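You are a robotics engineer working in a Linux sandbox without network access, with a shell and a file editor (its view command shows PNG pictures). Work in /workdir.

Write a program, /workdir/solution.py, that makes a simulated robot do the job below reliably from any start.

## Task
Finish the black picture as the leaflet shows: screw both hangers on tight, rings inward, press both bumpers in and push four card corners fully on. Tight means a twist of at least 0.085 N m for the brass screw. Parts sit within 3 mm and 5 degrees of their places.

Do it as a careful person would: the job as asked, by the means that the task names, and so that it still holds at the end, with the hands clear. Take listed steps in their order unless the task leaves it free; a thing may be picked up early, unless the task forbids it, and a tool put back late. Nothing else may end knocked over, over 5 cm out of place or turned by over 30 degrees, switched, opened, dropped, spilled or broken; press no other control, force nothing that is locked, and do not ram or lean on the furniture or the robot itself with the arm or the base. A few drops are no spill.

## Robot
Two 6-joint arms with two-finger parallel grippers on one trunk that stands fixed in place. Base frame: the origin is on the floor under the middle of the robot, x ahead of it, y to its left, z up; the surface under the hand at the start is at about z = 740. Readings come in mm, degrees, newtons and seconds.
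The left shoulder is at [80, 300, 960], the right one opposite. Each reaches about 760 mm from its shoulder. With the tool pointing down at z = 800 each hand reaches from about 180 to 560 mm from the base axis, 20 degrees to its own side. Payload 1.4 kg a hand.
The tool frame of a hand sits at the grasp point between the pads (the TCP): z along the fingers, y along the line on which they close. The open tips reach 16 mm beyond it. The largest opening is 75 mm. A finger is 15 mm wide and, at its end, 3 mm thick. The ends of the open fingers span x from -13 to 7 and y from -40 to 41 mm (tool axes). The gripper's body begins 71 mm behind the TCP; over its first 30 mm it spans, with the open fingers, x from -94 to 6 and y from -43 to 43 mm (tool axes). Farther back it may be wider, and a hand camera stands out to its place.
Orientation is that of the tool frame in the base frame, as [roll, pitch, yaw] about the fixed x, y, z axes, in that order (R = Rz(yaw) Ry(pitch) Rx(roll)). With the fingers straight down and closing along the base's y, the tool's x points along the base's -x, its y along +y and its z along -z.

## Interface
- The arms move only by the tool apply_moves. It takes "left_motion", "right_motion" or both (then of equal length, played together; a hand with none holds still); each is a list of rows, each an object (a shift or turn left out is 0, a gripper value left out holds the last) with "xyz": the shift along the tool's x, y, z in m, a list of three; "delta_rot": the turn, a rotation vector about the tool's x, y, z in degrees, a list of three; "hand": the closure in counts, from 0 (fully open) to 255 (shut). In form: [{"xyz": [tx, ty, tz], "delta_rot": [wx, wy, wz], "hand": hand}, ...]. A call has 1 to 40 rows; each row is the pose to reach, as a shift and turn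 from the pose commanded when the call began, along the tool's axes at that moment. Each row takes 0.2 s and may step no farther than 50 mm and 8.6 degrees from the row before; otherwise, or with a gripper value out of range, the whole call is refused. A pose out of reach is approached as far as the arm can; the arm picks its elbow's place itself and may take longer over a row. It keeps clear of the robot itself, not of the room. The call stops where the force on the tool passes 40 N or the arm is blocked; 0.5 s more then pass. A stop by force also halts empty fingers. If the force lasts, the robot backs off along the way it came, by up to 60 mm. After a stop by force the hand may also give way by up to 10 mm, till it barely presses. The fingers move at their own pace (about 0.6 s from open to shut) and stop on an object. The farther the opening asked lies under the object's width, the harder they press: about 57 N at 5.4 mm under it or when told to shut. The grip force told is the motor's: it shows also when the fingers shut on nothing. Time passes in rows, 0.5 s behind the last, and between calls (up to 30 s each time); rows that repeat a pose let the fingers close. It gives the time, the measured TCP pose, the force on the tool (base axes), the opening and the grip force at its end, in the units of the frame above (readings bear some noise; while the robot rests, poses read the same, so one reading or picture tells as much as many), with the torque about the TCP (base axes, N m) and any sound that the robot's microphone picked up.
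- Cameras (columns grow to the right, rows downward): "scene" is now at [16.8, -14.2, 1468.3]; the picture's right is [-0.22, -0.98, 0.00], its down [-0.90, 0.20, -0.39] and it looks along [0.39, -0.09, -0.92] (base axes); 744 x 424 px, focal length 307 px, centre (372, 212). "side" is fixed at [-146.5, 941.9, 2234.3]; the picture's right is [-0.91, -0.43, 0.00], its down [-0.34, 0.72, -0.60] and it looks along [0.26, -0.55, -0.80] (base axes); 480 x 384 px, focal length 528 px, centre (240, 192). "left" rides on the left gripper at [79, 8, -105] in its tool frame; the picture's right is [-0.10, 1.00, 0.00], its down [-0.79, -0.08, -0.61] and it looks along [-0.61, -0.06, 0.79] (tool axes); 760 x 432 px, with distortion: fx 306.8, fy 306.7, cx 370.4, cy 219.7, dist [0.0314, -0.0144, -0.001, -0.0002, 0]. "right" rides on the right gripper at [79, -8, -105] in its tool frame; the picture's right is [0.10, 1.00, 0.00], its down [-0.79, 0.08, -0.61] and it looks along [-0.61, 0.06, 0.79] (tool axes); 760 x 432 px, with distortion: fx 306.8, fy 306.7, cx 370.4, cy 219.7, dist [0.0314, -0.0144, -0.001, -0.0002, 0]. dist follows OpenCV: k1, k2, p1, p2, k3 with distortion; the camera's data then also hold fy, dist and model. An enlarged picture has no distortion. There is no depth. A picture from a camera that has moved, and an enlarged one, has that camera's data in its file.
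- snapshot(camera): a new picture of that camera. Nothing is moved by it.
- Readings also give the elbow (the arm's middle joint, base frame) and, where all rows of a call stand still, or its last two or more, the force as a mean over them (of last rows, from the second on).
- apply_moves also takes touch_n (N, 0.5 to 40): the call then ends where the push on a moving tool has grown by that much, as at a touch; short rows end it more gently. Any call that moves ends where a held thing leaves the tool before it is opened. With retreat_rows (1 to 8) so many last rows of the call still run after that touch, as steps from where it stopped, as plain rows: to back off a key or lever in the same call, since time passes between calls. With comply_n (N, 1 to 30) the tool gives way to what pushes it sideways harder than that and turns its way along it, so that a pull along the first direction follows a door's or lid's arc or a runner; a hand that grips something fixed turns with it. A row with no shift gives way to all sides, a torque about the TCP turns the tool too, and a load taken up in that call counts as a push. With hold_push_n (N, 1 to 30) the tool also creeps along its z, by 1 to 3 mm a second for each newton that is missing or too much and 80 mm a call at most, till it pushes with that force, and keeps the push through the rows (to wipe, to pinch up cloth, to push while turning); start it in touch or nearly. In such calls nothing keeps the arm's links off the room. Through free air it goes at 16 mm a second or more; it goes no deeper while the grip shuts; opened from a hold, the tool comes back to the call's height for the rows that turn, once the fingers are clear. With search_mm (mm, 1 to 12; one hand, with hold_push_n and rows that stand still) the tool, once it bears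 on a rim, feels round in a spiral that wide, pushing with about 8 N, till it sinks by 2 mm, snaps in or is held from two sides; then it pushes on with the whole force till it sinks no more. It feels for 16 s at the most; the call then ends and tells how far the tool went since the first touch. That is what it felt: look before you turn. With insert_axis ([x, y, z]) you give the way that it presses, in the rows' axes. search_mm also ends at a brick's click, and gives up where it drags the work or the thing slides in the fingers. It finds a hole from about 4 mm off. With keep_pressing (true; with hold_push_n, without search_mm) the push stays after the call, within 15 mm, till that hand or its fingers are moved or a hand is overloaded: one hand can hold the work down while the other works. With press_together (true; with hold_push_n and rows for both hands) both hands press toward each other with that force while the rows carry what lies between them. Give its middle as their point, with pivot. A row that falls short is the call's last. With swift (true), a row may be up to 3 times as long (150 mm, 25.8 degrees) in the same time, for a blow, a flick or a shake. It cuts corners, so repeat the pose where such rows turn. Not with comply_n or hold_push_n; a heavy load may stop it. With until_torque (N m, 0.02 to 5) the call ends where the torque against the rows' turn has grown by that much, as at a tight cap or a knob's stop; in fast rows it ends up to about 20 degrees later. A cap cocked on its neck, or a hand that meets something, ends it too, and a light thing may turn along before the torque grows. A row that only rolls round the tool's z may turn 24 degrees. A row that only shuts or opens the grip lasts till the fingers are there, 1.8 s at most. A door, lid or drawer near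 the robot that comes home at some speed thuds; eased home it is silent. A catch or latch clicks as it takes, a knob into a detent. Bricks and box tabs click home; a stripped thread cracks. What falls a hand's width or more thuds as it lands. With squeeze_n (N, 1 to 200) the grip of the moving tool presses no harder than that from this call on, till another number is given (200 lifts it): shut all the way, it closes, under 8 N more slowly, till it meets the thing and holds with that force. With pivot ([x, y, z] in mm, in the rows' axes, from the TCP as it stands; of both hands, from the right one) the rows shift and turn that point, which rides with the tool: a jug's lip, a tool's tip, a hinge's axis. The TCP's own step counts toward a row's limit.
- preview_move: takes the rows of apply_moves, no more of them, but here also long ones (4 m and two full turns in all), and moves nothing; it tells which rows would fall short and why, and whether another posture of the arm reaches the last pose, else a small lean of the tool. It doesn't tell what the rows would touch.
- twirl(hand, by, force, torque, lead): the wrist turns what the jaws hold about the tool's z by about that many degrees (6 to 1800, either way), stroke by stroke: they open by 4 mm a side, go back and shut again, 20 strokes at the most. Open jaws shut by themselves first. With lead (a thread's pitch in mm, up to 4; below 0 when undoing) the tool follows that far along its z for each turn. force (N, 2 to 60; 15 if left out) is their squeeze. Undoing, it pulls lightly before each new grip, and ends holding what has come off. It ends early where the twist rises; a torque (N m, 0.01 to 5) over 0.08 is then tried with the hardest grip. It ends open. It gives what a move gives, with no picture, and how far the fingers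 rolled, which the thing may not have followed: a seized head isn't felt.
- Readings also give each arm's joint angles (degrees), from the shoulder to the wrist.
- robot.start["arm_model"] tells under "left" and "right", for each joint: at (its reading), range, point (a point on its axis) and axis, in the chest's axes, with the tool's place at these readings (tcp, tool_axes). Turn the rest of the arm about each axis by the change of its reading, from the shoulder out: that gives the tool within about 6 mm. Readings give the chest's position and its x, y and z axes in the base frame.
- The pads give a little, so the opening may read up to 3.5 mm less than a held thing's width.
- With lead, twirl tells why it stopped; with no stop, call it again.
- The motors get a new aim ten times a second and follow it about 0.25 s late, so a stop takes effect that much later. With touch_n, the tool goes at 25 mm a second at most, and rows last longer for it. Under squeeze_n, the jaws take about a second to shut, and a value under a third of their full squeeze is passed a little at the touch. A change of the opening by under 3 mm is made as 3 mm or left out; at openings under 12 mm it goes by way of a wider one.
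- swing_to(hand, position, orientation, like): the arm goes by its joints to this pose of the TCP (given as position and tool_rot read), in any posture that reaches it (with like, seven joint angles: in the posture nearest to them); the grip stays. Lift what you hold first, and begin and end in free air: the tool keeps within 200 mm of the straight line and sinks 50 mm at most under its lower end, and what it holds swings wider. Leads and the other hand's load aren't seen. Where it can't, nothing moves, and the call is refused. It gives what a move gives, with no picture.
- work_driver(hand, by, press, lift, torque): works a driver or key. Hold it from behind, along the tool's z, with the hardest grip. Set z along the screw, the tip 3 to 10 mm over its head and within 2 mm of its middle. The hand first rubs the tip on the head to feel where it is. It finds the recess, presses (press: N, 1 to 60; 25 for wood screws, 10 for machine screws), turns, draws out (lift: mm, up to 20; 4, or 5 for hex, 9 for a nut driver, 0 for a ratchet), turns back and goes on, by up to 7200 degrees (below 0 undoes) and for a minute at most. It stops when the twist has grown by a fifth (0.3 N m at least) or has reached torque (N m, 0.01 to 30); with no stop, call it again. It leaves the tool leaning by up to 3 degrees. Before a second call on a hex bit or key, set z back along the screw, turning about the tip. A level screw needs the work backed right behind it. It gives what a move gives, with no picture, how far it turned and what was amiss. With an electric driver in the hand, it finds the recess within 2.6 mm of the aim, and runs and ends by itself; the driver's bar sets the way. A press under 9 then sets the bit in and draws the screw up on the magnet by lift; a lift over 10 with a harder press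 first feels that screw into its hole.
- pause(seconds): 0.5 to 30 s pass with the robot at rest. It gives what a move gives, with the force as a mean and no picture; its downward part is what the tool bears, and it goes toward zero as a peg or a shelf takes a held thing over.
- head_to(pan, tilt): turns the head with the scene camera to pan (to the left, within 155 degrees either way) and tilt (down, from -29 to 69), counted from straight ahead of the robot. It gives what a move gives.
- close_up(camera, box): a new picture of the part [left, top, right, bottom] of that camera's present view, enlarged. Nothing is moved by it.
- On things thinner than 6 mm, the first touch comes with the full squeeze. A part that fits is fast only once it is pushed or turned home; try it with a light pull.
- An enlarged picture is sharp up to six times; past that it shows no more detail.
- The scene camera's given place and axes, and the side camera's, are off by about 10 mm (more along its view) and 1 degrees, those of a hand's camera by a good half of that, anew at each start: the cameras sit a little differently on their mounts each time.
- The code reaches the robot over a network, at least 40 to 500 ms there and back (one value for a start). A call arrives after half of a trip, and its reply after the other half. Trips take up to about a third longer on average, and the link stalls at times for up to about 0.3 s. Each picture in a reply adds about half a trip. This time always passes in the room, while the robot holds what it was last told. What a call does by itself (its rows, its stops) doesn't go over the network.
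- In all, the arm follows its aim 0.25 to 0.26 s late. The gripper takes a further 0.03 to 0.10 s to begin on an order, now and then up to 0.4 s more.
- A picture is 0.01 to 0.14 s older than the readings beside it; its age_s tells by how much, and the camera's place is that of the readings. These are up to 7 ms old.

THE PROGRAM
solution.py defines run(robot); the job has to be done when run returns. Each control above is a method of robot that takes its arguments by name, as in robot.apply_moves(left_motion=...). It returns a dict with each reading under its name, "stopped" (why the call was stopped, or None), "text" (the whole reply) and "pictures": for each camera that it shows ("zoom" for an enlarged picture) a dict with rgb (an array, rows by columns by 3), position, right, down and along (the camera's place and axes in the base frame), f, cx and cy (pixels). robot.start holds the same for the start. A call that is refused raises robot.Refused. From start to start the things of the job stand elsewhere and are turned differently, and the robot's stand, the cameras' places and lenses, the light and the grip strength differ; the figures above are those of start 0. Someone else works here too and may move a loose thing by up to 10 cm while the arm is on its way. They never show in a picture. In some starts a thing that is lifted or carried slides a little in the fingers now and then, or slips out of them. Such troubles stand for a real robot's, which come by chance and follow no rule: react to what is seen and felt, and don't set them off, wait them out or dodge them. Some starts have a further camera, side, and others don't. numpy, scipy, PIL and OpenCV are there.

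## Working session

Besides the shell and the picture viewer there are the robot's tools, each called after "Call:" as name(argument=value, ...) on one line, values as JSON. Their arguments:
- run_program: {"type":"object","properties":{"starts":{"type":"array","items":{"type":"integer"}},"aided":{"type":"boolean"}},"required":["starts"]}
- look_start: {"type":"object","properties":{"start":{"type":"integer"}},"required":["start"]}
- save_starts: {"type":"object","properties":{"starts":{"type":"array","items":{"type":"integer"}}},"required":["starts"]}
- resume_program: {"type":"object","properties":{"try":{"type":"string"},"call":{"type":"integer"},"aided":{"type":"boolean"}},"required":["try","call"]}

Start 0 reads:
clock: 0.0
left_position: [310.1, 301.6, 1023.9]
left_tool_rot: [179.8, 1.2, -180.0]
left_contact_force: [0.4, 0.3, 0.3]
left_wrist_torque: [-0.02, 0.01, 0.0]
left_grip_width: 75.0
left_grasp_force: 0.1
left_joint angles: [-0.2, 4.4, 0.0, 89.8, 84.5, 90.2, -0.2]
left_elbow: [100.1, 300.0, 1222.9]
right_position: [319.7, -233.0, 1023.4]
right_tool_rot: [-179.8, 0.0, -180.0]
right_contact_force: [-0.5, -0.8, -0.6]
right_wrist_torque: [0.0, 0.02, -0.01]
right_grip_width: 75.0
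right_grasp_force: 0.1
right_joint angles: [12.6, 9.3, 0.0, 84.6, 86.2, 90.2, 12.6]
right_elbow: [121.0, -286.1, 1221.1]
chest position: [-0.0, 0.0, 960.2]
chest axes: [[1.0, 0.0, 0.0], [0.0, 1.0, 0.0], [0.0, 0.0, 1.0]]
head pan, tilt: [-12.8, 66.7]
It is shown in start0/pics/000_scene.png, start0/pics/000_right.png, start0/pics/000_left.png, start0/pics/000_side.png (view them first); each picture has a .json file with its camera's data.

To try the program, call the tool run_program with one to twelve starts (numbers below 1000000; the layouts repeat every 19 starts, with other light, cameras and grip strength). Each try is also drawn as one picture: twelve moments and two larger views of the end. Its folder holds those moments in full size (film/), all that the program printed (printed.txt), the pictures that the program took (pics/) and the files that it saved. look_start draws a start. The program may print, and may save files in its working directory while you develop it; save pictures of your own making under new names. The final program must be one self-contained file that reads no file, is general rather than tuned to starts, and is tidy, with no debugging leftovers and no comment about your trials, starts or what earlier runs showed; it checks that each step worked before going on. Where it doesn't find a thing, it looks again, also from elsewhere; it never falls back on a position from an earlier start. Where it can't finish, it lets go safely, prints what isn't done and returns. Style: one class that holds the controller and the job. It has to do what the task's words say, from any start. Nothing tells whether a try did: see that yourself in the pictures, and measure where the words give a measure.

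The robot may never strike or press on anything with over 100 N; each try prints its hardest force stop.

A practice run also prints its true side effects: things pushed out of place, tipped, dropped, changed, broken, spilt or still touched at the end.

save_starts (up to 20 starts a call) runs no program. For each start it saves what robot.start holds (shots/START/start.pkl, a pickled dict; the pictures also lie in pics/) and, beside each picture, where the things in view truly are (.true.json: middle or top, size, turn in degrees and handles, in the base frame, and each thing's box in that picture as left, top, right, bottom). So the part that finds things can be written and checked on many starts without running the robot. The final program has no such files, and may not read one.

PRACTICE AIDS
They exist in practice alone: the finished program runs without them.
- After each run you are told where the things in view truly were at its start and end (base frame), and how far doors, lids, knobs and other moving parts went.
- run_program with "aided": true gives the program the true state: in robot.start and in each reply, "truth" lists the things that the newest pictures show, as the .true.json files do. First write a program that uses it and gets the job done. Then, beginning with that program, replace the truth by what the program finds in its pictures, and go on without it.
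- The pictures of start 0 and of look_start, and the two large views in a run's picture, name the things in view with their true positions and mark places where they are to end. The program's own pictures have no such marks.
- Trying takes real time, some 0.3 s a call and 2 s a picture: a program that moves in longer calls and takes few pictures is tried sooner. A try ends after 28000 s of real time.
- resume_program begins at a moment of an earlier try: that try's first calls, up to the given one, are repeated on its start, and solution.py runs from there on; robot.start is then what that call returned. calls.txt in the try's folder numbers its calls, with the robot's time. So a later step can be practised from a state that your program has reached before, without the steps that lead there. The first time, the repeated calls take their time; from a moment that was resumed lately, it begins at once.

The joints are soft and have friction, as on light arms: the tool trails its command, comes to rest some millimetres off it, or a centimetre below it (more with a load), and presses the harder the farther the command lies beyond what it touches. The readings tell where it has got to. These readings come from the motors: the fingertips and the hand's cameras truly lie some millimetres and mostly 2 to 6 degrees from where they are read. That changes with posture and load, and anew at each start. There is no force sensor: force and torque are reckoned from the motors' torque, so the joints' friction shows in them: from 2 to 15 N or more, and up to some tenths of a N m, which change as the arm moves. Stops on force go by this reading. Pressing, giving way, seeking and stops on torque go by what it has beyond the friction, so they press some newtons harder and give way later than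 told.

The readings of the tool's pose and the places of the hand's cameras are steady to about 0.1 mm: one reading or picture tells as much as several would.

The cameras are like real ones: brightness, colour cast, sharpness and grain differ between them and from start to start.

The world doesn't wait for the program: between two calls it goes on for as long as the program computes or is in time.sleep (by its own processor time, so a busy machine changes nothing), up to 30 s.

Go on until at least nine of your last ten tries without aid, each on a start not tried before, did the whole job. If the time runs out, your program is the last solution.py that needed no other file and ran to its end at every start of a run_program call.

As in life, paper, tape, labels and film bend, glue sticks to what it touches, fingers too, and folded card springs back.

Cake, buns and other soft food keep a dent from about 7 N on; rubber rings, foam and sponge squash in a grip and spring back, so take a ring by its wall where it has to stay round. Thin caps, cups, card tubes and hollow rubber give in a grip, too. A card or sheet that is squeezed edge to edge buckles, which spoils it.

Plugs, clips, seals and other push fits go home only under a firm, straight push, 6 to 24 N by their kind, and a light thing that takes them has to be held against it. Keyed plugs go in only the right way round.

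```bash
cd /workdir; ls -laR . | head -50; cat start0/pics/*.json; nproc; free -g; python3 -V
```

```text
.:
total 16
drwxr-xr-x  4 agent agent 4096 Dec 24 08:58 .
drwxr-xr-x 22 root  root  4096 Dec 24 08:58 ..
drwxr-xr-x  2 agent agent 4096 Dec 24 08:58 pics
drwxr-xr-x  3 agent agent 4096 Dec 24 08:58 start0

./pics:
total 8
drwxr-xr-x 2 agent agent 4096 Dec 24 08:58 .
drwxr-xr-x 4 agent agent 4096 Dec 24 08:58 ..

./start0:
total 12
drwxr-xr-x 3 agent agent 4096 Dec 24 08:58 .
drwxr-xr-x 4 agent agent 4096 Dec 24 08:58 ..
drwxr-xr-x 2 agent agent 4096 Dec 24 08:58 pics

./start0/pics:
total 1608
drwxr-xr-x 2 agent agent   4096 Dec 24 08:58 .
drwxr-xr-x 3 agent agent   4096 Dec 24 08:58 ..
-rw-r--r-- 1 agent agent    274 Jan  1  1970 000_left.json
-rw-r--r-- 1 agent agent 437617 Jan  1  1970 000_left.png
-rw-r--r-- 1 agent agent    276 Jan  1  1970 000_right.json
-rw-r--r-- 1 agent agent 385386 Jan  1  1970 000_right.png
-rw-r--r-- 1 agent agent    196 Jan  1  1970 000_scene.json
-rw-r--r-- 1 agent agent 482221 Jan  1  1970 000_scene.png
-rw-r--r-- 1 agent agent    197 Jan  1  1970 000_side.json
-rw-r--r-- 1 agent agent 309189 Jan  1  1970 000_side.png
{"position": [229.0, 308.2, 1126.9], "right": [0.097, 0.9953, 0.0056], "down": [0.7739, -0.079, 0.6284], "along": [0.6259, -0.0566, -0.7779], "f": 306.8, "cx": 370.4, "cy": 219.7, "fy": 306.7, "dist": [0.0314, -0.0144, -0.001, -0.0002, 0], "model": "radial", "age_s": 0.045}{"position": [240.3, -240.8, 1127.2], "right": [-0.097, 0.9953, -0.0041], "down": [0.7871, 0.0793, 0.6117], "along": [0.6092, 0.0561, -0.7911], "f": 306.8, "cx": 370.4, "cy": 219.7, "fy": 306.7, "dist": [0.0314, -0.0144, -0.001, -0.0002, 0], "model": "radial", "age_s": 0.047}{"position": [16.8, -14.2, 1468.3], "right": [-0.2207, -0.9753, 0.0], "down":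 [-0.8961, 0.2028, -0.3948], "along": [0.3851, -0.0871, -0.9188], "f": 306.8, "cx": 372.0, "cy": 212.0, "age_s": 0.044}{"position": [-146.5, 941.9, 2234.3], "right": [-0.9052, -0.4251, 0.0], "down": [-0.3391, 0.722, -0.6031], "along": [0.2564, -0.5459, -0.7977], "f": 527.5, "cx": 240.0, "cy": 192.0, "age_s": 0.067}2
               total        used        free      shared  buff/cache   available
Mem:               3           0           3           0           0           3
Swap:              0           0           0
Python 3.13.15
```

View /workdir/start0/pics/000_scene.png

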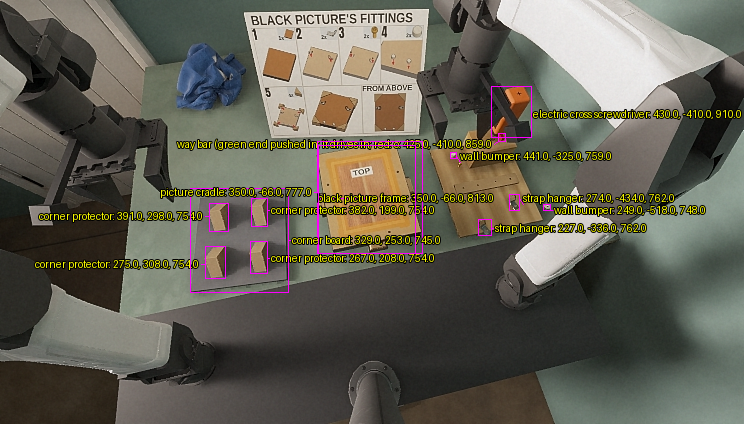

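View /workdir/start0/pics/000_right.png

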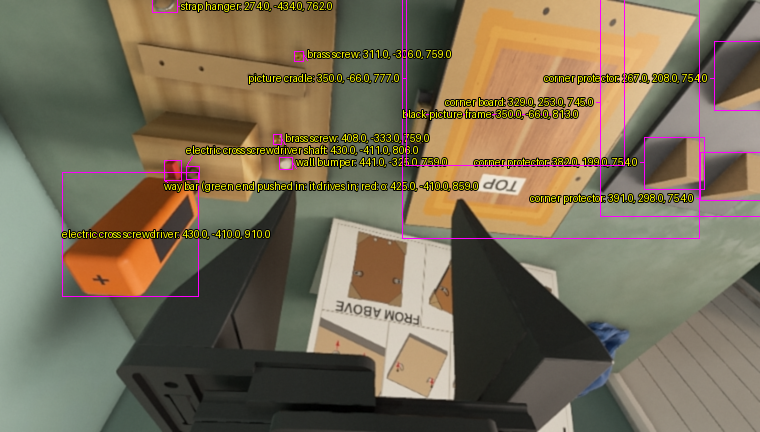

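View /workdir/start0/pics/000_left.png

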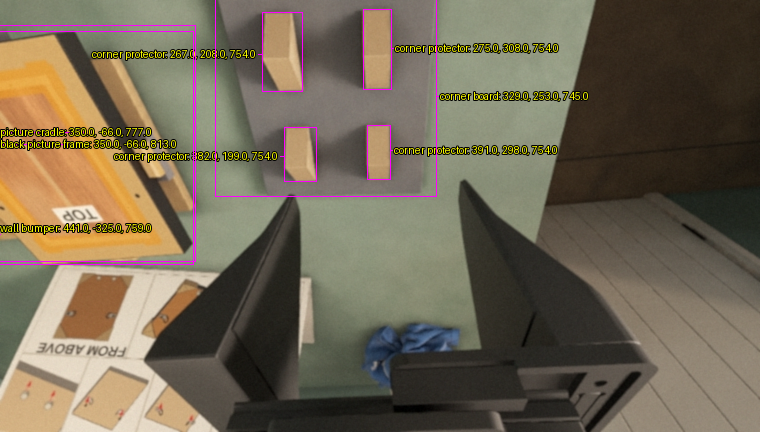

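View /workdir/start0/pics/000_side.png

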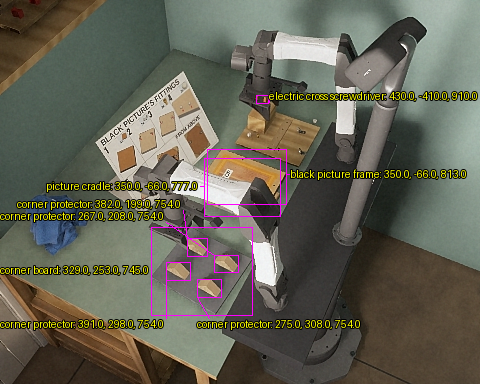

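Call:
save_starts(starts=[0,1,2,3,4,5,6,7,8,9,10,11,12,13,14,15,16,17,18])

```text
shots/0: start.pkl, pics/000_scene.true.json, pics/000_right.true.json, pics/000_left.true.json, pics/000_side.true.json
shots/1: start.pkl, pics/000_scene.true.json, pics/000_right.true.json, pics/000_left.true.json, pics/000_side.true.json
shots/2: start.pkl, pics/000_scene.true.json, pics/000_right.true.json, pics/000_left.true.json, pics/000_side.true.json
shots/3: start.pkl, pics/000_scene.true.json, pics/000_right.true.json, pics/000_left.true.json, pics/000_side.true.json
shots/4: start.pkl, pics/000_scene.true.json, pics/000_right.true.json, pics/000_left.true.json, pics/000_side.true.json
shots/5: start.pkl, pics/000_scene.true.json, pics/000_right.true.json, pics/000_left.true.json, pics/000_side.true.json
shots/6: start.pkl, pics/000_scene.true.json, pics/000_right.true.json, pics/000_left.true.json, pics/000_side.true.json
shots/7: start.pkl, pics/000_scene.true.json, pics/000_right.true.json, pics/000_left.true.json, pics/000_side.true.json
shots/8: start.pkl, pics/000_scene.true.json, pics/000_right.true.json, pics/000_left.true.json, pics/000_side.true.json
shots/9: start.pkl, pics/000_scene.true.json, pics/000_right.true.json, pics/000_left.true.json, pics/000_side.true.json
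shots/10: start.pkl, pics/000_scene.true.json, pics/000_right.true.json, pics/000_left.true.json, pics/000_side.true.json
shots/11: start.pkl, pics/000_scene.true.json, pics/000_right.true.json, pics/000_left.true.json, pics/000_side.true.json
shots/12: start.pkl, pics/000_scene.true.json, pics/000_right.true.json, pics/000_left.true.json, pics/000_side.true.json
shots/13: start.pkl, pics/000_scene.true.json, pics/000_right.true.json, pics/000_left.true.json, pics/000_side.true.json
shots/14: start.pkl, pics/000_scene.true.json, pics/000_right.true.json, pics/000_left.true.json, pics/000_side.true.json
shots/15: start.pkl, pics/000_scene.true.json, pics/000_right.true.json, pics/000_left.true.json, pics/000_side.true.json
shots/16: start.pkl, pics/000_scene.true.json, pics/000_right.true.json, pics/000_left.true.json, pics/000_side.true.json
shots/17: start.pkl, pics/000_scene.true.json, pics/000_right.true.json, pics/000_left.true.json, pics/000_side.true.json
shots/18: start.pkl, pics/000_scene.true.json, pics/000_right.true.json, pics/000_left.true.json, pics/000_side.true.json
```

```bash
cd /workdir; cat > solution.py <<'EOF'
import json
def run(robot):
    s=robot.start
    print({k:v for k,v in s.items() if k!='pictures'})
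    for box in ([240,0,435,140],[245,20,340,85],[335,20,430,85],[260,80,360,140],[340,80,425,140],[305,135,430,260],[425,120,560,245],[185,185,300,295],[470,80,550,150]):
        r=robot.close_up(camera='scene',box=box)
        print(r['text'])
        print({k:(v if k!='rgb' else v.shape) for k,v in r['pictures']['zoom'].items()})
EOF
```

```text
(no output)
```

Call:
run_program(starts=[0], aided=true)

```text
start 0: the program ran to its end; ended at 3 s after 9 calls; force stops 0; side effects: none; picture: runs/002_start0/film.png
truly, at the start (base frame, mm): corner protector middle [275.0, 308.0, 754.0], turned 175.0 degrees; corner protector middle [267.0, 208.0, 754.0], turned 175.0 degrees; corner protector middle [382.0, 199.0, 754.0], turned 175.0 degrees; corner protector middle [391.0, 298.0, 754.0], turned 175.0 degrees; strap hanger middle [227.0, -336.0, 762.0], turned 23.0 degrees; strap hanger middle [274.0, -434.0, 762.0], turned 14.0 degrees; brass screw middle [311.0, -306.0, 759.0], turned 37.0 degrees; wall bumper middle [441.0, -325.0, 759.0], turned -62.0 degrees; brass screw middle [408.0, -333.0, 759.0], turned 83.0 degrees; wall bumper middle [249.0, -518.0, 748.0], turned -101.0 degrees; electric cross screwdriver middle [430.0, -410.0, 910.0], turned -90.0 degrees; way bar (green end pushed in: it drives in; red: o middle [425.0, -410.0, 859.0], slid to 5.0 (shut -5.0, open 5.0); black picture frame middle [350.0, -66.0, 813.0], turned -90.0 degrees; corner board middle [329.0, 253.0, 745.0], turned -95.0 degrees; electric cross screwdriver shaft middle [430.0, -411.0, 806.0], turned to -0.0 degrees (shut 0.0, open 360.0); picture cradle middle [350.0, -66.0, 777.0], turned -90.0 degrees
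truly, at the end (base frame, mm): corner protector middle [275.0, 308.0, 754.0], turned 175.0 degrees; corner protector middle [267.0, 208.0, 754.0], turned 175.0 degrees; corner protector middle [382.0, 199.0, 754.0], turned 175.0 degrees; corner protector middle [391.0, 298.0, 754.0], turned 175.0 degrees; strap hanger middle [227.0, -336.0, 762.0], turned 23.0 degrees; strap hanger middle [274.0, -434.0, 762.0], turned 14.0 degrees; brass screw middle [311.0, -306.0, 759.0], turned 37.0 degrees; wall bumper middle [441.0, -325.0, 759.0], turned -62.0 degrees; brass screw middle [408.0, -333.0, 759.0], turned 83.0 degrees; wall bumper middle [249.0, -518.0, 748.0], turned -101.0 degrees; electric cross screwdriver middle [430.0, -410.0, 910.0], turned -90.0 degrees; way bar (green end pushed in: it drives in; red: o middle [425.0, -410.0, 859.0], slid to 5.0 (shut -5.0, open 5.0); black picture frame middle [350.0, -66.0, 813.0], turned -90.0 degrees; corner board middle [329.0, 253.0, 745.0], turned -95.0 degrees; electric cross screwdriver shaft middle [430.0, -411.0, 806.0], turned to -0.0 degrees (shut 0.0, open 360.0); picture cradle middle [350.0, -66.0, 777.0], turned -90.0 degrees
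truly, parts that move: way bar (green end pushed in: it drives in; red: o slides from -5 (shut) to 5 (open) mm: 5 at the start, 5 to 5 on the way, 5 at the end; electric cross screwdriver shaft turns from 0 (shut) to 360 (open) degrees: -0 at the start, -0 to -0 on the way, -0 at the end
f': 929.0, 'cx': 476.5, 'cy': 642.1, 'age_s': 0.022, 'rgb': (424, 744, 3)}
6.52 times; it has an f, cx and cy of its own
{'position': array([  16.8,  -14.2, 1468.3]), 'right': array([-0.2207, -0.9753,  0.    ]), 'down': array([-0.8961,  0.2028, -0.3948]), 'along': array([ 0.3851, -0.0871, -0.9188]), 'f': 2001.0, 'cx': 890.6, 'cy': 1252.4, 'age_s': 0.027, 'rgb': (424, 744, 3)}
6.52 times; it has an f, cx and cy of its own
{'position': array([  16.8,  -14.2, 1468.3]), 'right': array([-0.2207, -0.9753,  0.    ]), 'down': array([-0.8961,  0.2028, -0.3948]), 'along': array([ 0.3851, -0.0871, -0.9188]), 'f': 2001.0, 'cx': 303.5, 'cy': 1252.4, 'age_s': 0.045, 'rgb': (424, 744, 3)}
7.07 times; it has an f, cx and cy of its own
{'position': array([  16.8,  -14.2, 1468.3]), 'right': array([-0.2207, -0.9753,  0.    ]), 'down': array([-0.8961,  0.2028, -0.3948]), 'along': array([ 0.3851, -0.0871, -0.9188]), 'f': 2167.7, 'cx': 810.1, 'cy': 932.8, 'age_s': 0.05, 'rgb': (424, 744, 3)}
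7.07 times; it has an f, cx and cy of its own
{'position': array([  16.8,  -14.2, 1468.3]), 'right': array([-0.2207, -0.9753,  0.    ]), 'down': array([-0.8961,  0.2028, -0.3948]), 'along': array([ 0.3851, -0.0871, -0.9188]), 'f': 2167.7, 'cx': 297.8, 'cy': 932.8, 'age_s': 0.045, 'rgb': (424, 744, 3)}
3.39 times; it has an f, cx and cy of its own
{'position': array([  16.8,  -14.2, 1468.3]), 'right': array([-0.2207, -0.9753,  0.    ]), 'down': array([-0.8961,  0.2028, -0.3948]), 'along': array([ 0.3851, -0.0871, -0.9188]), 'f': 1040.5, 'cx': 387.3, 'cy': 261.2, 'age_s': 0.05, 'rgb': (424, 744, 3)}
3.39 times; it has an f, cx and cy of its own
{'position': array([  16.8,  -14.2, 1468.3]), 'right': array([-0.2207, -0.9753,  0.    ]), 'down': array([-0.8961,  0.2028, -0.3948]), 'along': array([ 0.3851, -0.0871, -0.9188]), 'f': 1040.5, 'cx': -36.7, 'cy': 312.1, 'age_s': 0.042, 'rgb': (424, 744, 3)}
3.85 times; it has an f, cx and cy of its own
{'position': array([  16.8,  -14.2, 1468.3]), 'right': array([-0.2207, -0.9753,  0.    ]), 'down': array([-0.8961,  0.2028, -0.3948]), 'along': array([ 0.3851, -0.0871, -0.9188]), 'f': 1182.4, 'cx': 871.2, 'cy': 104.1, 'age_s': 0.027, 'rgb': (424, 744, 3)}
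6.06 times; it has an f, cx and cy of its own
{'position': array([  16.8,  -14.2, 1468.3]), 'right': array([-0.2207, -0.9753,  0.    ]), 'down': array([-0.8961,  0.2028, -0.3948]), 'along': array([ 0.3851, -0.0871, -0.9188]), 'f': 1858.1, 'cx': -463.9, 'cy': 799.5, 'age_s': 0.023, 'rgb': (424, 744, 3)}
```

```bash
cd /workdir; ls runs/002_start0 runs/002_start0/*/; head -c 9000 runs/002_start0/printed.txt; echo; cat shots/0/pics/000_scene.true.json
```

```text
runs/002_start0:
calls.txt
film
film.png
pics
printed.txt
solution.py

runs/002_start0/film/:
00_0s.png
01_0s.png
02_0s.png
03_0s.png
04_0s.png
05_0s.png
06_3s.png
07_3s.png
08_3s.png
09_3s.png
10_3s.png
11_3s.png

runs/002_start0/pics/:
000_left.json
000_left.png
000_right.json
000_right.png
000_scene.json
000_scene.png
000_side.json
000_side.png
001_zoom.json
001_zoom.png
002_zoom.json
002_zoom.png
003_zoom.json
003_zoom.png
004_zoom.json
004_zoom.png
005_zoom.json
005_zoom.png
006_zoom.json
006_zoom.png
007_zoom.json
007_zoom.png
008_zoom.json
008_zoom.png
009_zoom.json
009_zoom.png
{'stopped': None, 'text': 'clock: 0.0\nleft_position: [310.1, 301.6, 1023.9]\nleft_tool_rot: [179.8, 1.2, -180.0]\nleft_contact_force: [0.4, 0.3, 0.3]\nleft_wrist_torque: [-0.02, 0.01, 0.0]\nleft_grip_width: 75.0\nleft_grasp_force: 0.1\nleft_joint angles: [-0.2, 4.4, 0.0, 89.8, 84.5, 90.2, -0.2]\nleft_elbow: [100.1, 300.0, 1222.9]\nright_position: [319.7, -233.0, 1023.4]\nright_tool_rot: [-179.8, 0.0, -180.0]\nright_contact_force: [-0.5, -0.8, -0.6]\nright_wrist_torque: [0.0, 0.02, -0.01]\nright_grip_width: 75.0\nright_grasp_force: 0.1\nright_joint angles: [12.6, 9.3, 0.0, 84.6, 86.2, 90.2, 12.6]\nright_elbow: [121.0, -286.1, 1221.1]\nchest position: [-0.0, 0.0, 960.2]\nchest axes: [[1.0, 0.0, 0.0], [0.0, 1.0, 0.0], [0.0, 0.0, 1.0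]]\nhead pan, tilt: [-12.8, 66.7]', 'clock': 0.0, 'left_position': [310.1, 301.6, 1023.9], 'left_tool_rot': [179.8, 1.2, -180.0], 'left_contact_force': [0.4, 0.3, 0.3], 'left_wrist_torque': [-0.02, 0.01, 0.0], 'left_grip_width': 75.0, 'left_grasp_force': 0.1, 'left_joint angles': [-0.2, 4.4, 0.0, 89.8, 84.5, 90.2, -0.2], 'left_elbow': [100.1, 300.0, 1222.9], 'right_position': [319.7, -233.0, 1023.4], 'right_tool_rot': [-179.8, 0.0, -180.0], 'right_contact_force': [-0.5, -0.8, -0.6], 'right_wrist_torque': [0.0, 0.02, -0.01], 'right_grip_width': 75.0, 'right_grasp_force': 0.1, 'right_joint angles': [12.6, 9.3, 0.0, 84.6, 86.2, 90.2, 12.6], 'right_elbow': [121.0, -286.1, 1221.1], 'chest position': [-0.0, 0.0, 960.2], 'chest axes': [[1.0, 0.0, 0.0], [0.0, 1.0, 0.0], [0.0, 0.0, 1.0]], 'head pan, tilt': [-12.8, 66.7], 'truth': [{'name': 'corner protector', 'centre': [275.0, 308.0, 754.0], 'size': [52.0, 52.0, 27.0], 'yaw': 175.0, 'tilt': 90, 'foot_top_z': [717.0, 791.0]}, {'name': 'corner protector', 'centre': [267.0, 208.0, 754.0], 'size': [52.0, 52.0, 27.0], 'yaw': 175.0, 'tilt': 90, 'foot_top_z': [717.0, 791.0]}, {'name': 'corner protector', 'centre': [382.0, 199.0, 754.0], 'size': [52.0, 52.0, 27.0], 'yaw': 175.0, 'tilt': 90, 'foot_top_z': [717.0, 791.0]}, {'name': 'corner protector', 'centre': [391.0, 298.0, 754.0], 'size': [52.0, 52.0, 27.0], 'yaw': 175.0, 'tilt': 90, 'foot_top_z': [717.0, 791.0]}, {'name': 'strap hanger', 'centre': [227.0, -336.0, 762.0], 'size': [37.0, 25.0, 23.0], 'yaw': 23.0, 'tilt': 0, 'foot_top_z': [751.0, 774.0]}, {'name': 'strap hanger', 'centre': [274.0, -434.0, 762.0], 'size': [37.0, 25.0, 23.0], 'yaw': 14.0, 'tilt': 0, 'foot_top_z': [751.0, 774.0]}, {'name': 'brass screw', 'centre': [311.0, -306.0, 759.0], 'size': [9.0, 9.0, 16.0], 'yaw': 37.0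, 'tilt': 0, 'foot_top_z': [751.0, 767.0]}, {'name': 'wall bumper', 'centre': [441.0, -325.0, 759.0], 'size': [15.0, 15.0, 16.0], 'yaw': -62.0, 'tilt': 0, 'foot_top_z': [751.0, 767.0]}, {'name': 'brass screw', 'centre': [408.0, -333.0, 759.0], 'size': [9.0, 9.0, 16.0], 'yaw': 83.0, 'tilt': 0, 'foot_top_z': [751.0, 767.0]}, {'name': 'wall bumper', 'centre': [249.0, -518.0, 748.0], 'size': [15.0, 15.0, 16.0], 'yaw': -101.0, 'tilt': 180, 'foot_top_z': [740.0, 755.0]}, {'name': 'electric cross screwdriver', 'centre': [430.0, -410.0, 910.0], 'size': [42.0, 42.0, 134.0], 'yaw': -90.0, 'tilt': 0, 'foot_top_z': [843.0, 977.0]}, {'name': 'way bar (green end pushed in: it drives in; red: o', 'centre': [425.0, -410.0, 859.0], 'moves': 'slides', 'axis': [-1.0, 0.0, 0.0], 'now': 5.0, 'shut_open': [-5.0, 5.0]}, {'name': 'black picture frame', 'centre': [350.0, -66.0, 813.0], 'size': [200.0, 250.0, 22.0], 'yaw': -90.0, 'tilt': 0, 'foot_top_z': [802.0, 824.0]}, {'name': 'corner board', 'centre': [329.0, 253.0, 745.0], 'size': [220.0, 240.0, 11.0], 'yaw': -95.0, 'tilt': 0, 'foot_top_z': [740.0, 751.0]}, {'name': 'electric cross screwdriver shaft', 'centre': [430.0, -411.0, 806.0], 'moves': 'turns', 'axis': [0.0, 0.01, 1.0], 'pivot': [430.0, -411.0, 757.0], 'now': -0.0, 'shut_open': [0.0, 360.0]}, {'name': 'picture cradle', 'centre': [350.0, -66.0, 777.0], 'size': [226.0, 276.0, 74.0], 'yaw': -90.0, 'tilt': 0, 'foot_top_z': [740.0, 814.0]}], 'arm_model': {'left': {'at': [-0.2, 4.44, 0.0, 89.8, 84.55, 90.21, -0.18], 'range': [[-148.0, 173.0], [-88.0, 118.0], [0.0, 0.0], [2.0, 175.0], [-88.0, 88.0], [2.0, 178.0], [-118.0, 118.0]], 'point': [[60.0, 300.0, -40.9], [80.0, 300.0, 0.0], [80.0, 300.0, 0.0], [100.4, 300.1, 263.2], [349.2, 301.0, 305.0], [390.3, 301.2, 231.8], [351.5, 301.2, 195.7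]], 'axis': [[0.0, 0.0, -1.0], [-0.0035, 1.0, 0.0], [0.0, 0.0, 0.0], [-0.0035, 1.0, 0.0], [-0.0035, 1.0, 0.0], [0.9998, 0.0035, 0.0213], [-0.0212, -0.0038, 0.9998]], 'slides': [False, False, False, False, False, False, False], 'tcp': [310.3, 301.6, 63.8], 'tool_axes': [[-0.9998, -0.0004, -0.0213], [-0.0004, 1.0, 0.0037], [0.0212, 0.0038, -0.9998]]}, 'right': {'at': [12.57, 9.32, 0.0, 84.59, 86.16, 90.23, 12.6], 'range': [[-148.0, 173.0], [-88.0, 118.0], [0.0, 0.0], [2.0, 175.0], [-88.0, 88.0], [2.0, 178.0], [-118.0, 118.0]], 'point': [[60.0, -300.0, -40.9], [79.5, -295.6, 0.0], [79.5, -295.6, 0.0], [121.3, -286.3, 260.5], [363.8, -232.2, 303.7], [402.3, -223.7, 229.6], [363.7, -232.4, 194.4]], 'axis': [[0.0, 0.0, 1.0], [-0.2176, 0.976, 0.0], [0.0, 0.0, 0.0], [-0.2176, 0.976, 0.0], [-0.2176, 0.976, 0.0], [-0.976, -0.2176, 0.0013], [-0.0004, -0.0042, -1.0]], 'slides': [False, False, False, False, False, False, False], 'tcp': [319.7, -233.0, 63.4], 'tool_axes': [[-1.0, 0.0005, 0.0004], [0.0005, 1.0, -0.0042], [-0.0004, -0.0042, -1.0]]}}}
3.03 times; it has an f, cx and cy of its own
{'position': array([  16.8,  -14.2, 1468.3]), 'right': array([-0.2207, -0.9753,  0.    ]), 'down': array([-0.8961,  0.2028, -0.3948]), 'along': array([ 0.3851, -0.0871, -0.9188]), 'f': 929.0, 'cx': 476.5, 'cy': 642.1, 'age_s': 0.022, 'rgb': (424, 744, 3)}
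6.52 times; it has an f, cx and cy of its own
{'position': array([  16.8,  -14.2, 1468.3]), 'right': array([-0.2207, -0.9753,  0.    ]), 'down': array([-0.8961,  0.2028, -0.3948]), 'along': array([ 0.3851, -0.0871, -0.9188]), 'f': 2001.0, 'cx': 890.6, 'cy': 1252.4, 'age_s': 0.027, 'rgb': (424, 744, 3)}
6.52 times; it has an f, cx and cy of its own
{'position': array([  16.8,  -14.2, 1468.3]), 'right': array([-0.2207, -0.9753,  0.    ]), 'down': array([-0.8961,  0.2028, -0.3948]), 'along': array([ 0.3851, -0.0871, -0.9188]), 'f': 2001.0, 'cx': 303.5, 'cy': 1252.4, 'age_s': 0.045, 'rgb': (424, 744, 3)}
7.07 times; it has an f, cx and cy of its own
{'position': array([  16.8,  -14.2, 1468.3]), 'right': array([-0.2207, -0.9753,  0.    ]), 'down': array([-0.8961,  0.2028, -0.3948]), 'along': array([ 0.3851, -0.0871, -0.9188]), 'f': 2167.7, 'cx': 810.1, 'cy': 932.8, 'age_s': 0.05, 'rgb': (424, 744, 3)}
7.07 times; it has an f, cx and cy of its own
{'position': array([  16.8,  -14.2, 1468.3]), 'right': array([-0.2207, -0.9753,  0.    ]), 'down': array([-0.8961,  0.2028, -0.3948]), 'along': array([ 0.3851, -0.0871, -0.9188]), 'f': 2167.7, 'cx': 297.8, 'cy': 932.8, 'age_s': 0.045, 'rgb': (424, 744, 3)}
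3.39 times; it has an f, cx and cy of its own
{'position': array([  16.8,  -14.2, 1468.3]), 'right': array([-0.2207, -0.9753,  0.    ]), 'down': array([-0.8961,  0.2028, -0.3948]), 'along': array([ 0.3851, -0.0871, -0.9188]), 'f': 1040.5, 'cx': 387.3, 'cy': 261.2, 'age_s': 0.05, 'rgb': (424, 744, 3)}
3.39 times; it has an f, cx and cy of its own
{'position': array([  16.8,  -14.2, 1468.3]), 'right': array([-0.2207, -0.9753,  0.    ]), 'down': array([-0.8961,  0.2028, -0.3948]), 'along': array([ 0.3851, -0.0871, -0.9188]), 'f': 1040.5, 'cx': -36.7, 'cy': 312.1, 'age_s': 0.042, 'rgb': (424, 744, 3)}
3.85 times; it has an f, cx and cy of its own
{'position': array([  16.8,  -14.2, 1468.3]), 'right': array([-0.2207, -0.9753,  0.    ]), 'down': array([-0.8961,  0.2028, -0.3948]), 'along': array([ 0.3851, -0.0871, -0.9188]), 'f': 1182.4, 'cx': 871.2, 'cy': 104.1, 'age_s': 0.027, 'rgb': (424, 744, 3)}
6.06 times; it has an f, cx and cy of its own
{'position': array([  16.8,  -14.2, 1468.3]), 'right': array([-0.2207, -0.9753,  0.    ]), 'down': array([-0.8961,  0.2028, -0.3948]), 'along': array([ 0.3851, -0.0871, -0.9188]), 'f': 1858.1, 'cx': -463.9, 'cy': 799.5, 'age_s': 0.023, 'rgb': (424, 744, 3)}

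{"time_s": 0.0, "things": [{"name": "corner protector", "centre": [275.0, 308.0, 754.0], "size": [52.0, 52.0, 27.0], "yaw": 175.0, "tilt": 90, "foot_top_z": [717.0, 791.0], "box": [205, 246, 225, 278]}, {"name": "corner protector", "centre": [267.0, 208.0, 754.0], "size": [52.0, 52.0, 27.0], "yaw": 175.0, "tilt": 90, "foot_top_z": [717.0, 791.0], "box": [250, 241, 267, 273]}, {"name": "corner protector", "centre": [382.0, 199.0, 754.0], "size": [52.0, 52.0, 27.0], "yaw": 175.0, "tilt": 90, "foot_top_z": [717.0, 791.0], "box": [251, 198, 267, 226]}, {"name": "corner protector", "centre": [391.0, 298.0, 754.0], "size": [52.0, 52.0, 27.0], "yaw": 175.0, "tilt": 90, "foot_top_z": [717.0, 791.0], "box": [209, 203, 228, 231]}, {"name": "strap hanger", "centre": [227.0, -336.0, 762.0], "size": [37.0, 25.0, 23.0], "yaw": 23.0, "tilt": 0, "foot_top_z": [751.0, 774.0], "box": [478, 219, 491, 235]}, {"name": "strap hanger", "centre": [274.0, -434.0, 762.0], "size": [37.0, 25.0, 23.0], "yaw": 14.0, "tilt": 0, "foot_top_z": [751.0, 774.0], "box": [509, 194, 519, 210]}, {"name": "brass screw", "centre": [311.0, -306.0, 759.0], "size": [9.0, 9.0, 16.0], "yaw": 37.0, "tilt": 0, "foot_top_z": [751.0, 767.0]}, {"name": "wall bumper", "centre": [441.0, -325.0, 759.0], "size": [15.0, 15.0, 16.0], "yaw": -62.0, "tilt": 0, "foot_top_z": [751.0, 767.0], "box": [450, 152, 456, 158]}, {"name": "brass screw", "centre": [408.0, -333.0, 759.0], "size": [9.0, 9.0, 16.0], "yaw": 83.0, "tilt": 0, "foot_top_z": [751.0, 767.0]}, {"name": "wall bumper", "centre": [249.0, -518.0, 748.0], "size": [15.0, 15.0, 16.0], "yaw": -101.0, "tilt": 180, "foot_top_z": [740.0, 755.0], "box": [543, 204, 550, 210]}, {"name": "electric cross screwdriver", "centre": [430.0, -410.0, 910.0], "size": [42.0, 42.0, 134.0], "yaw":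 -90.0, "tilt": 0, "foot_top_z": [843.0, 977.0], "box": [491, 86, 531, 137]}, {"name": "way bar (green end pushed in: it drives in; red: o", "centre": [425.0, -410.0, 859.0], "moves": "slides", "axis": [-1.0, 0.0, 0.0], "now": 5.0, "shut_open": [-5.0, 5.0], "box": [498, 133, 505, 141]}, {"name": "black picture frame", "centre": [350.0, -66.0, 813.0], "size": [200.0, 250.0, 22.0], "yaw": -90.0, "tilt": 0, "foot_top_z": [802.0, 824.0], "box": [317, 141, 422, 253]}, {"name": "corner board", "centre": [329.0, 253.0, 745.0], "size": [220.0, 240.0, 11.0], "yaw": -95.0, "tilt": 0, "foot_top_z": [740.0, 751.0], "box": [190, 188, 288, 292]}, {"name": "electric cross screwdriver shaft", "centre": [430.0, -411.0, 806.0], "moves": "turns", "axis": [0.0, 0.01, 1.0], "pivot": [430.0, -411.0, 757.0], "now": -0.0, "shut_open": [0.0, 360.0]}, {"name": "picture cradle", "centre": [350.0, -66.0, 777.0], "size": [226.0, 276.0, 74.0], "yaw": -90.0, "tilt": 0, "foot_top_z": [740.0, 814.0], "box": [318, 145, 415, 253]}]}
```

View /workdir/runs/002_start0/film.png

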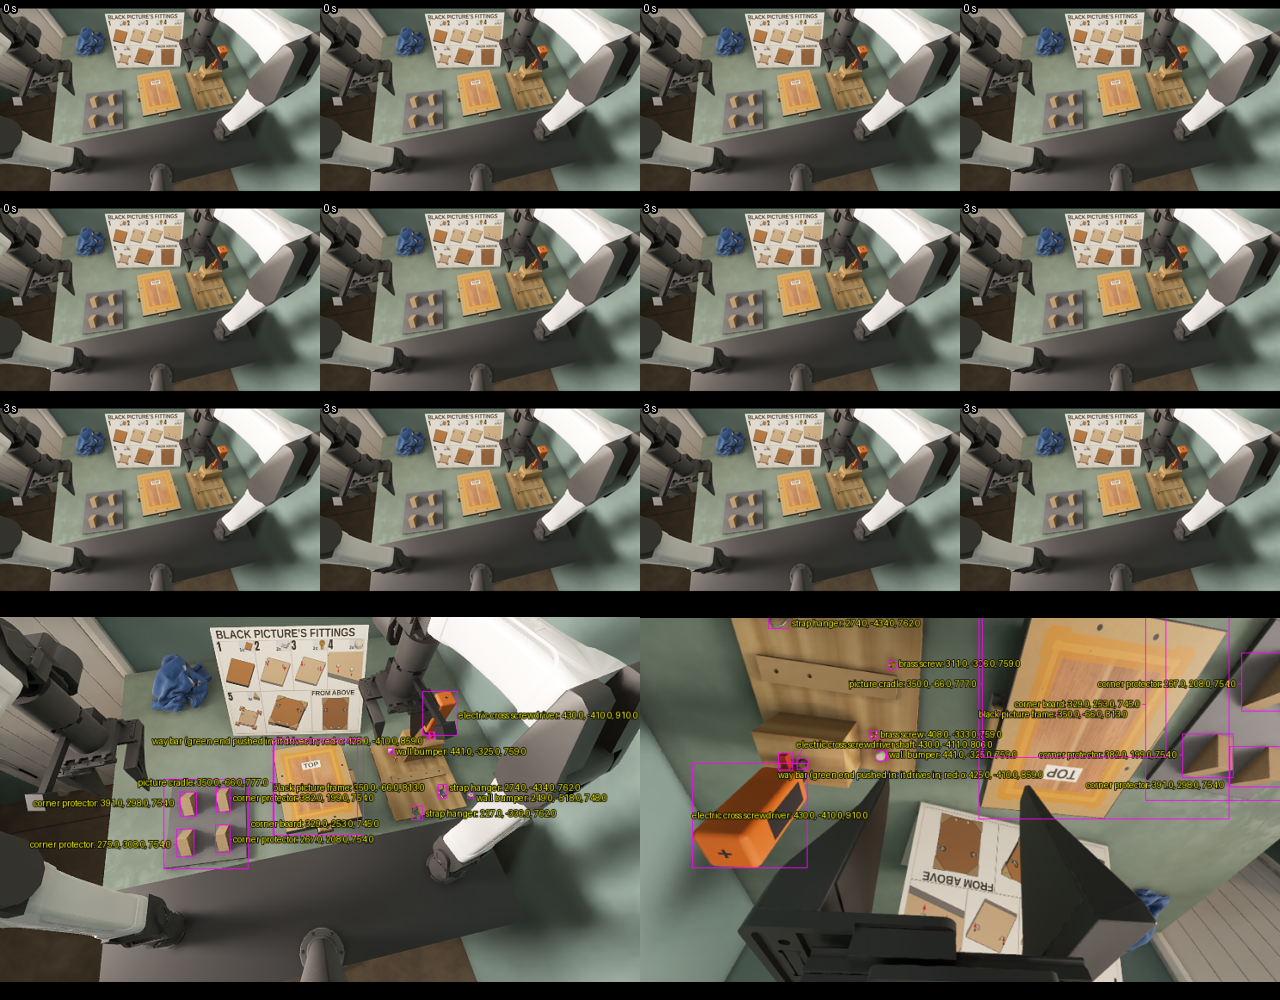

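```bash
cd /workdir; cat > mont.py <<'EOF'
import sys
from PIL import Image, ImageDraw
def mont(out, cols, files, scale=1.0):
    ims=[Image.open(f).convert('RGB') for f in files]
    ims=[i.resize((int(i.width*scale),int(i.height*scale)),Image.LANCZOS) for i in ims]
    w=max(i.width for i in ims);h=max(i.height for i in ims)
    rows=(len(ims)+cols-1)//cols
    M=Image.new('RGB',(w*cols,h*rows))
    for k,i in enumerate(ims):
        ImageDraw.Draw(i).text((2,2),files[k][-28:],fill=(255,255,0))
        M.paste(i,((k%cols)*w,(k//cols)*h))
    M.save(out)
if __name__=='__main__':
    mont(sys.argv[1],int(sys.argv[2]),sys.argv[4:],float(sys.argv[3]))
EOF
P=runs/002_start0/pics; python3 mont.py pics/m1.png 2 1 $P/00[2-5]_zoom.png;  python3 mont.py pics/m2.png 2 1 $P/00[6-9]_zoom.png
```

```text
(no output)
```

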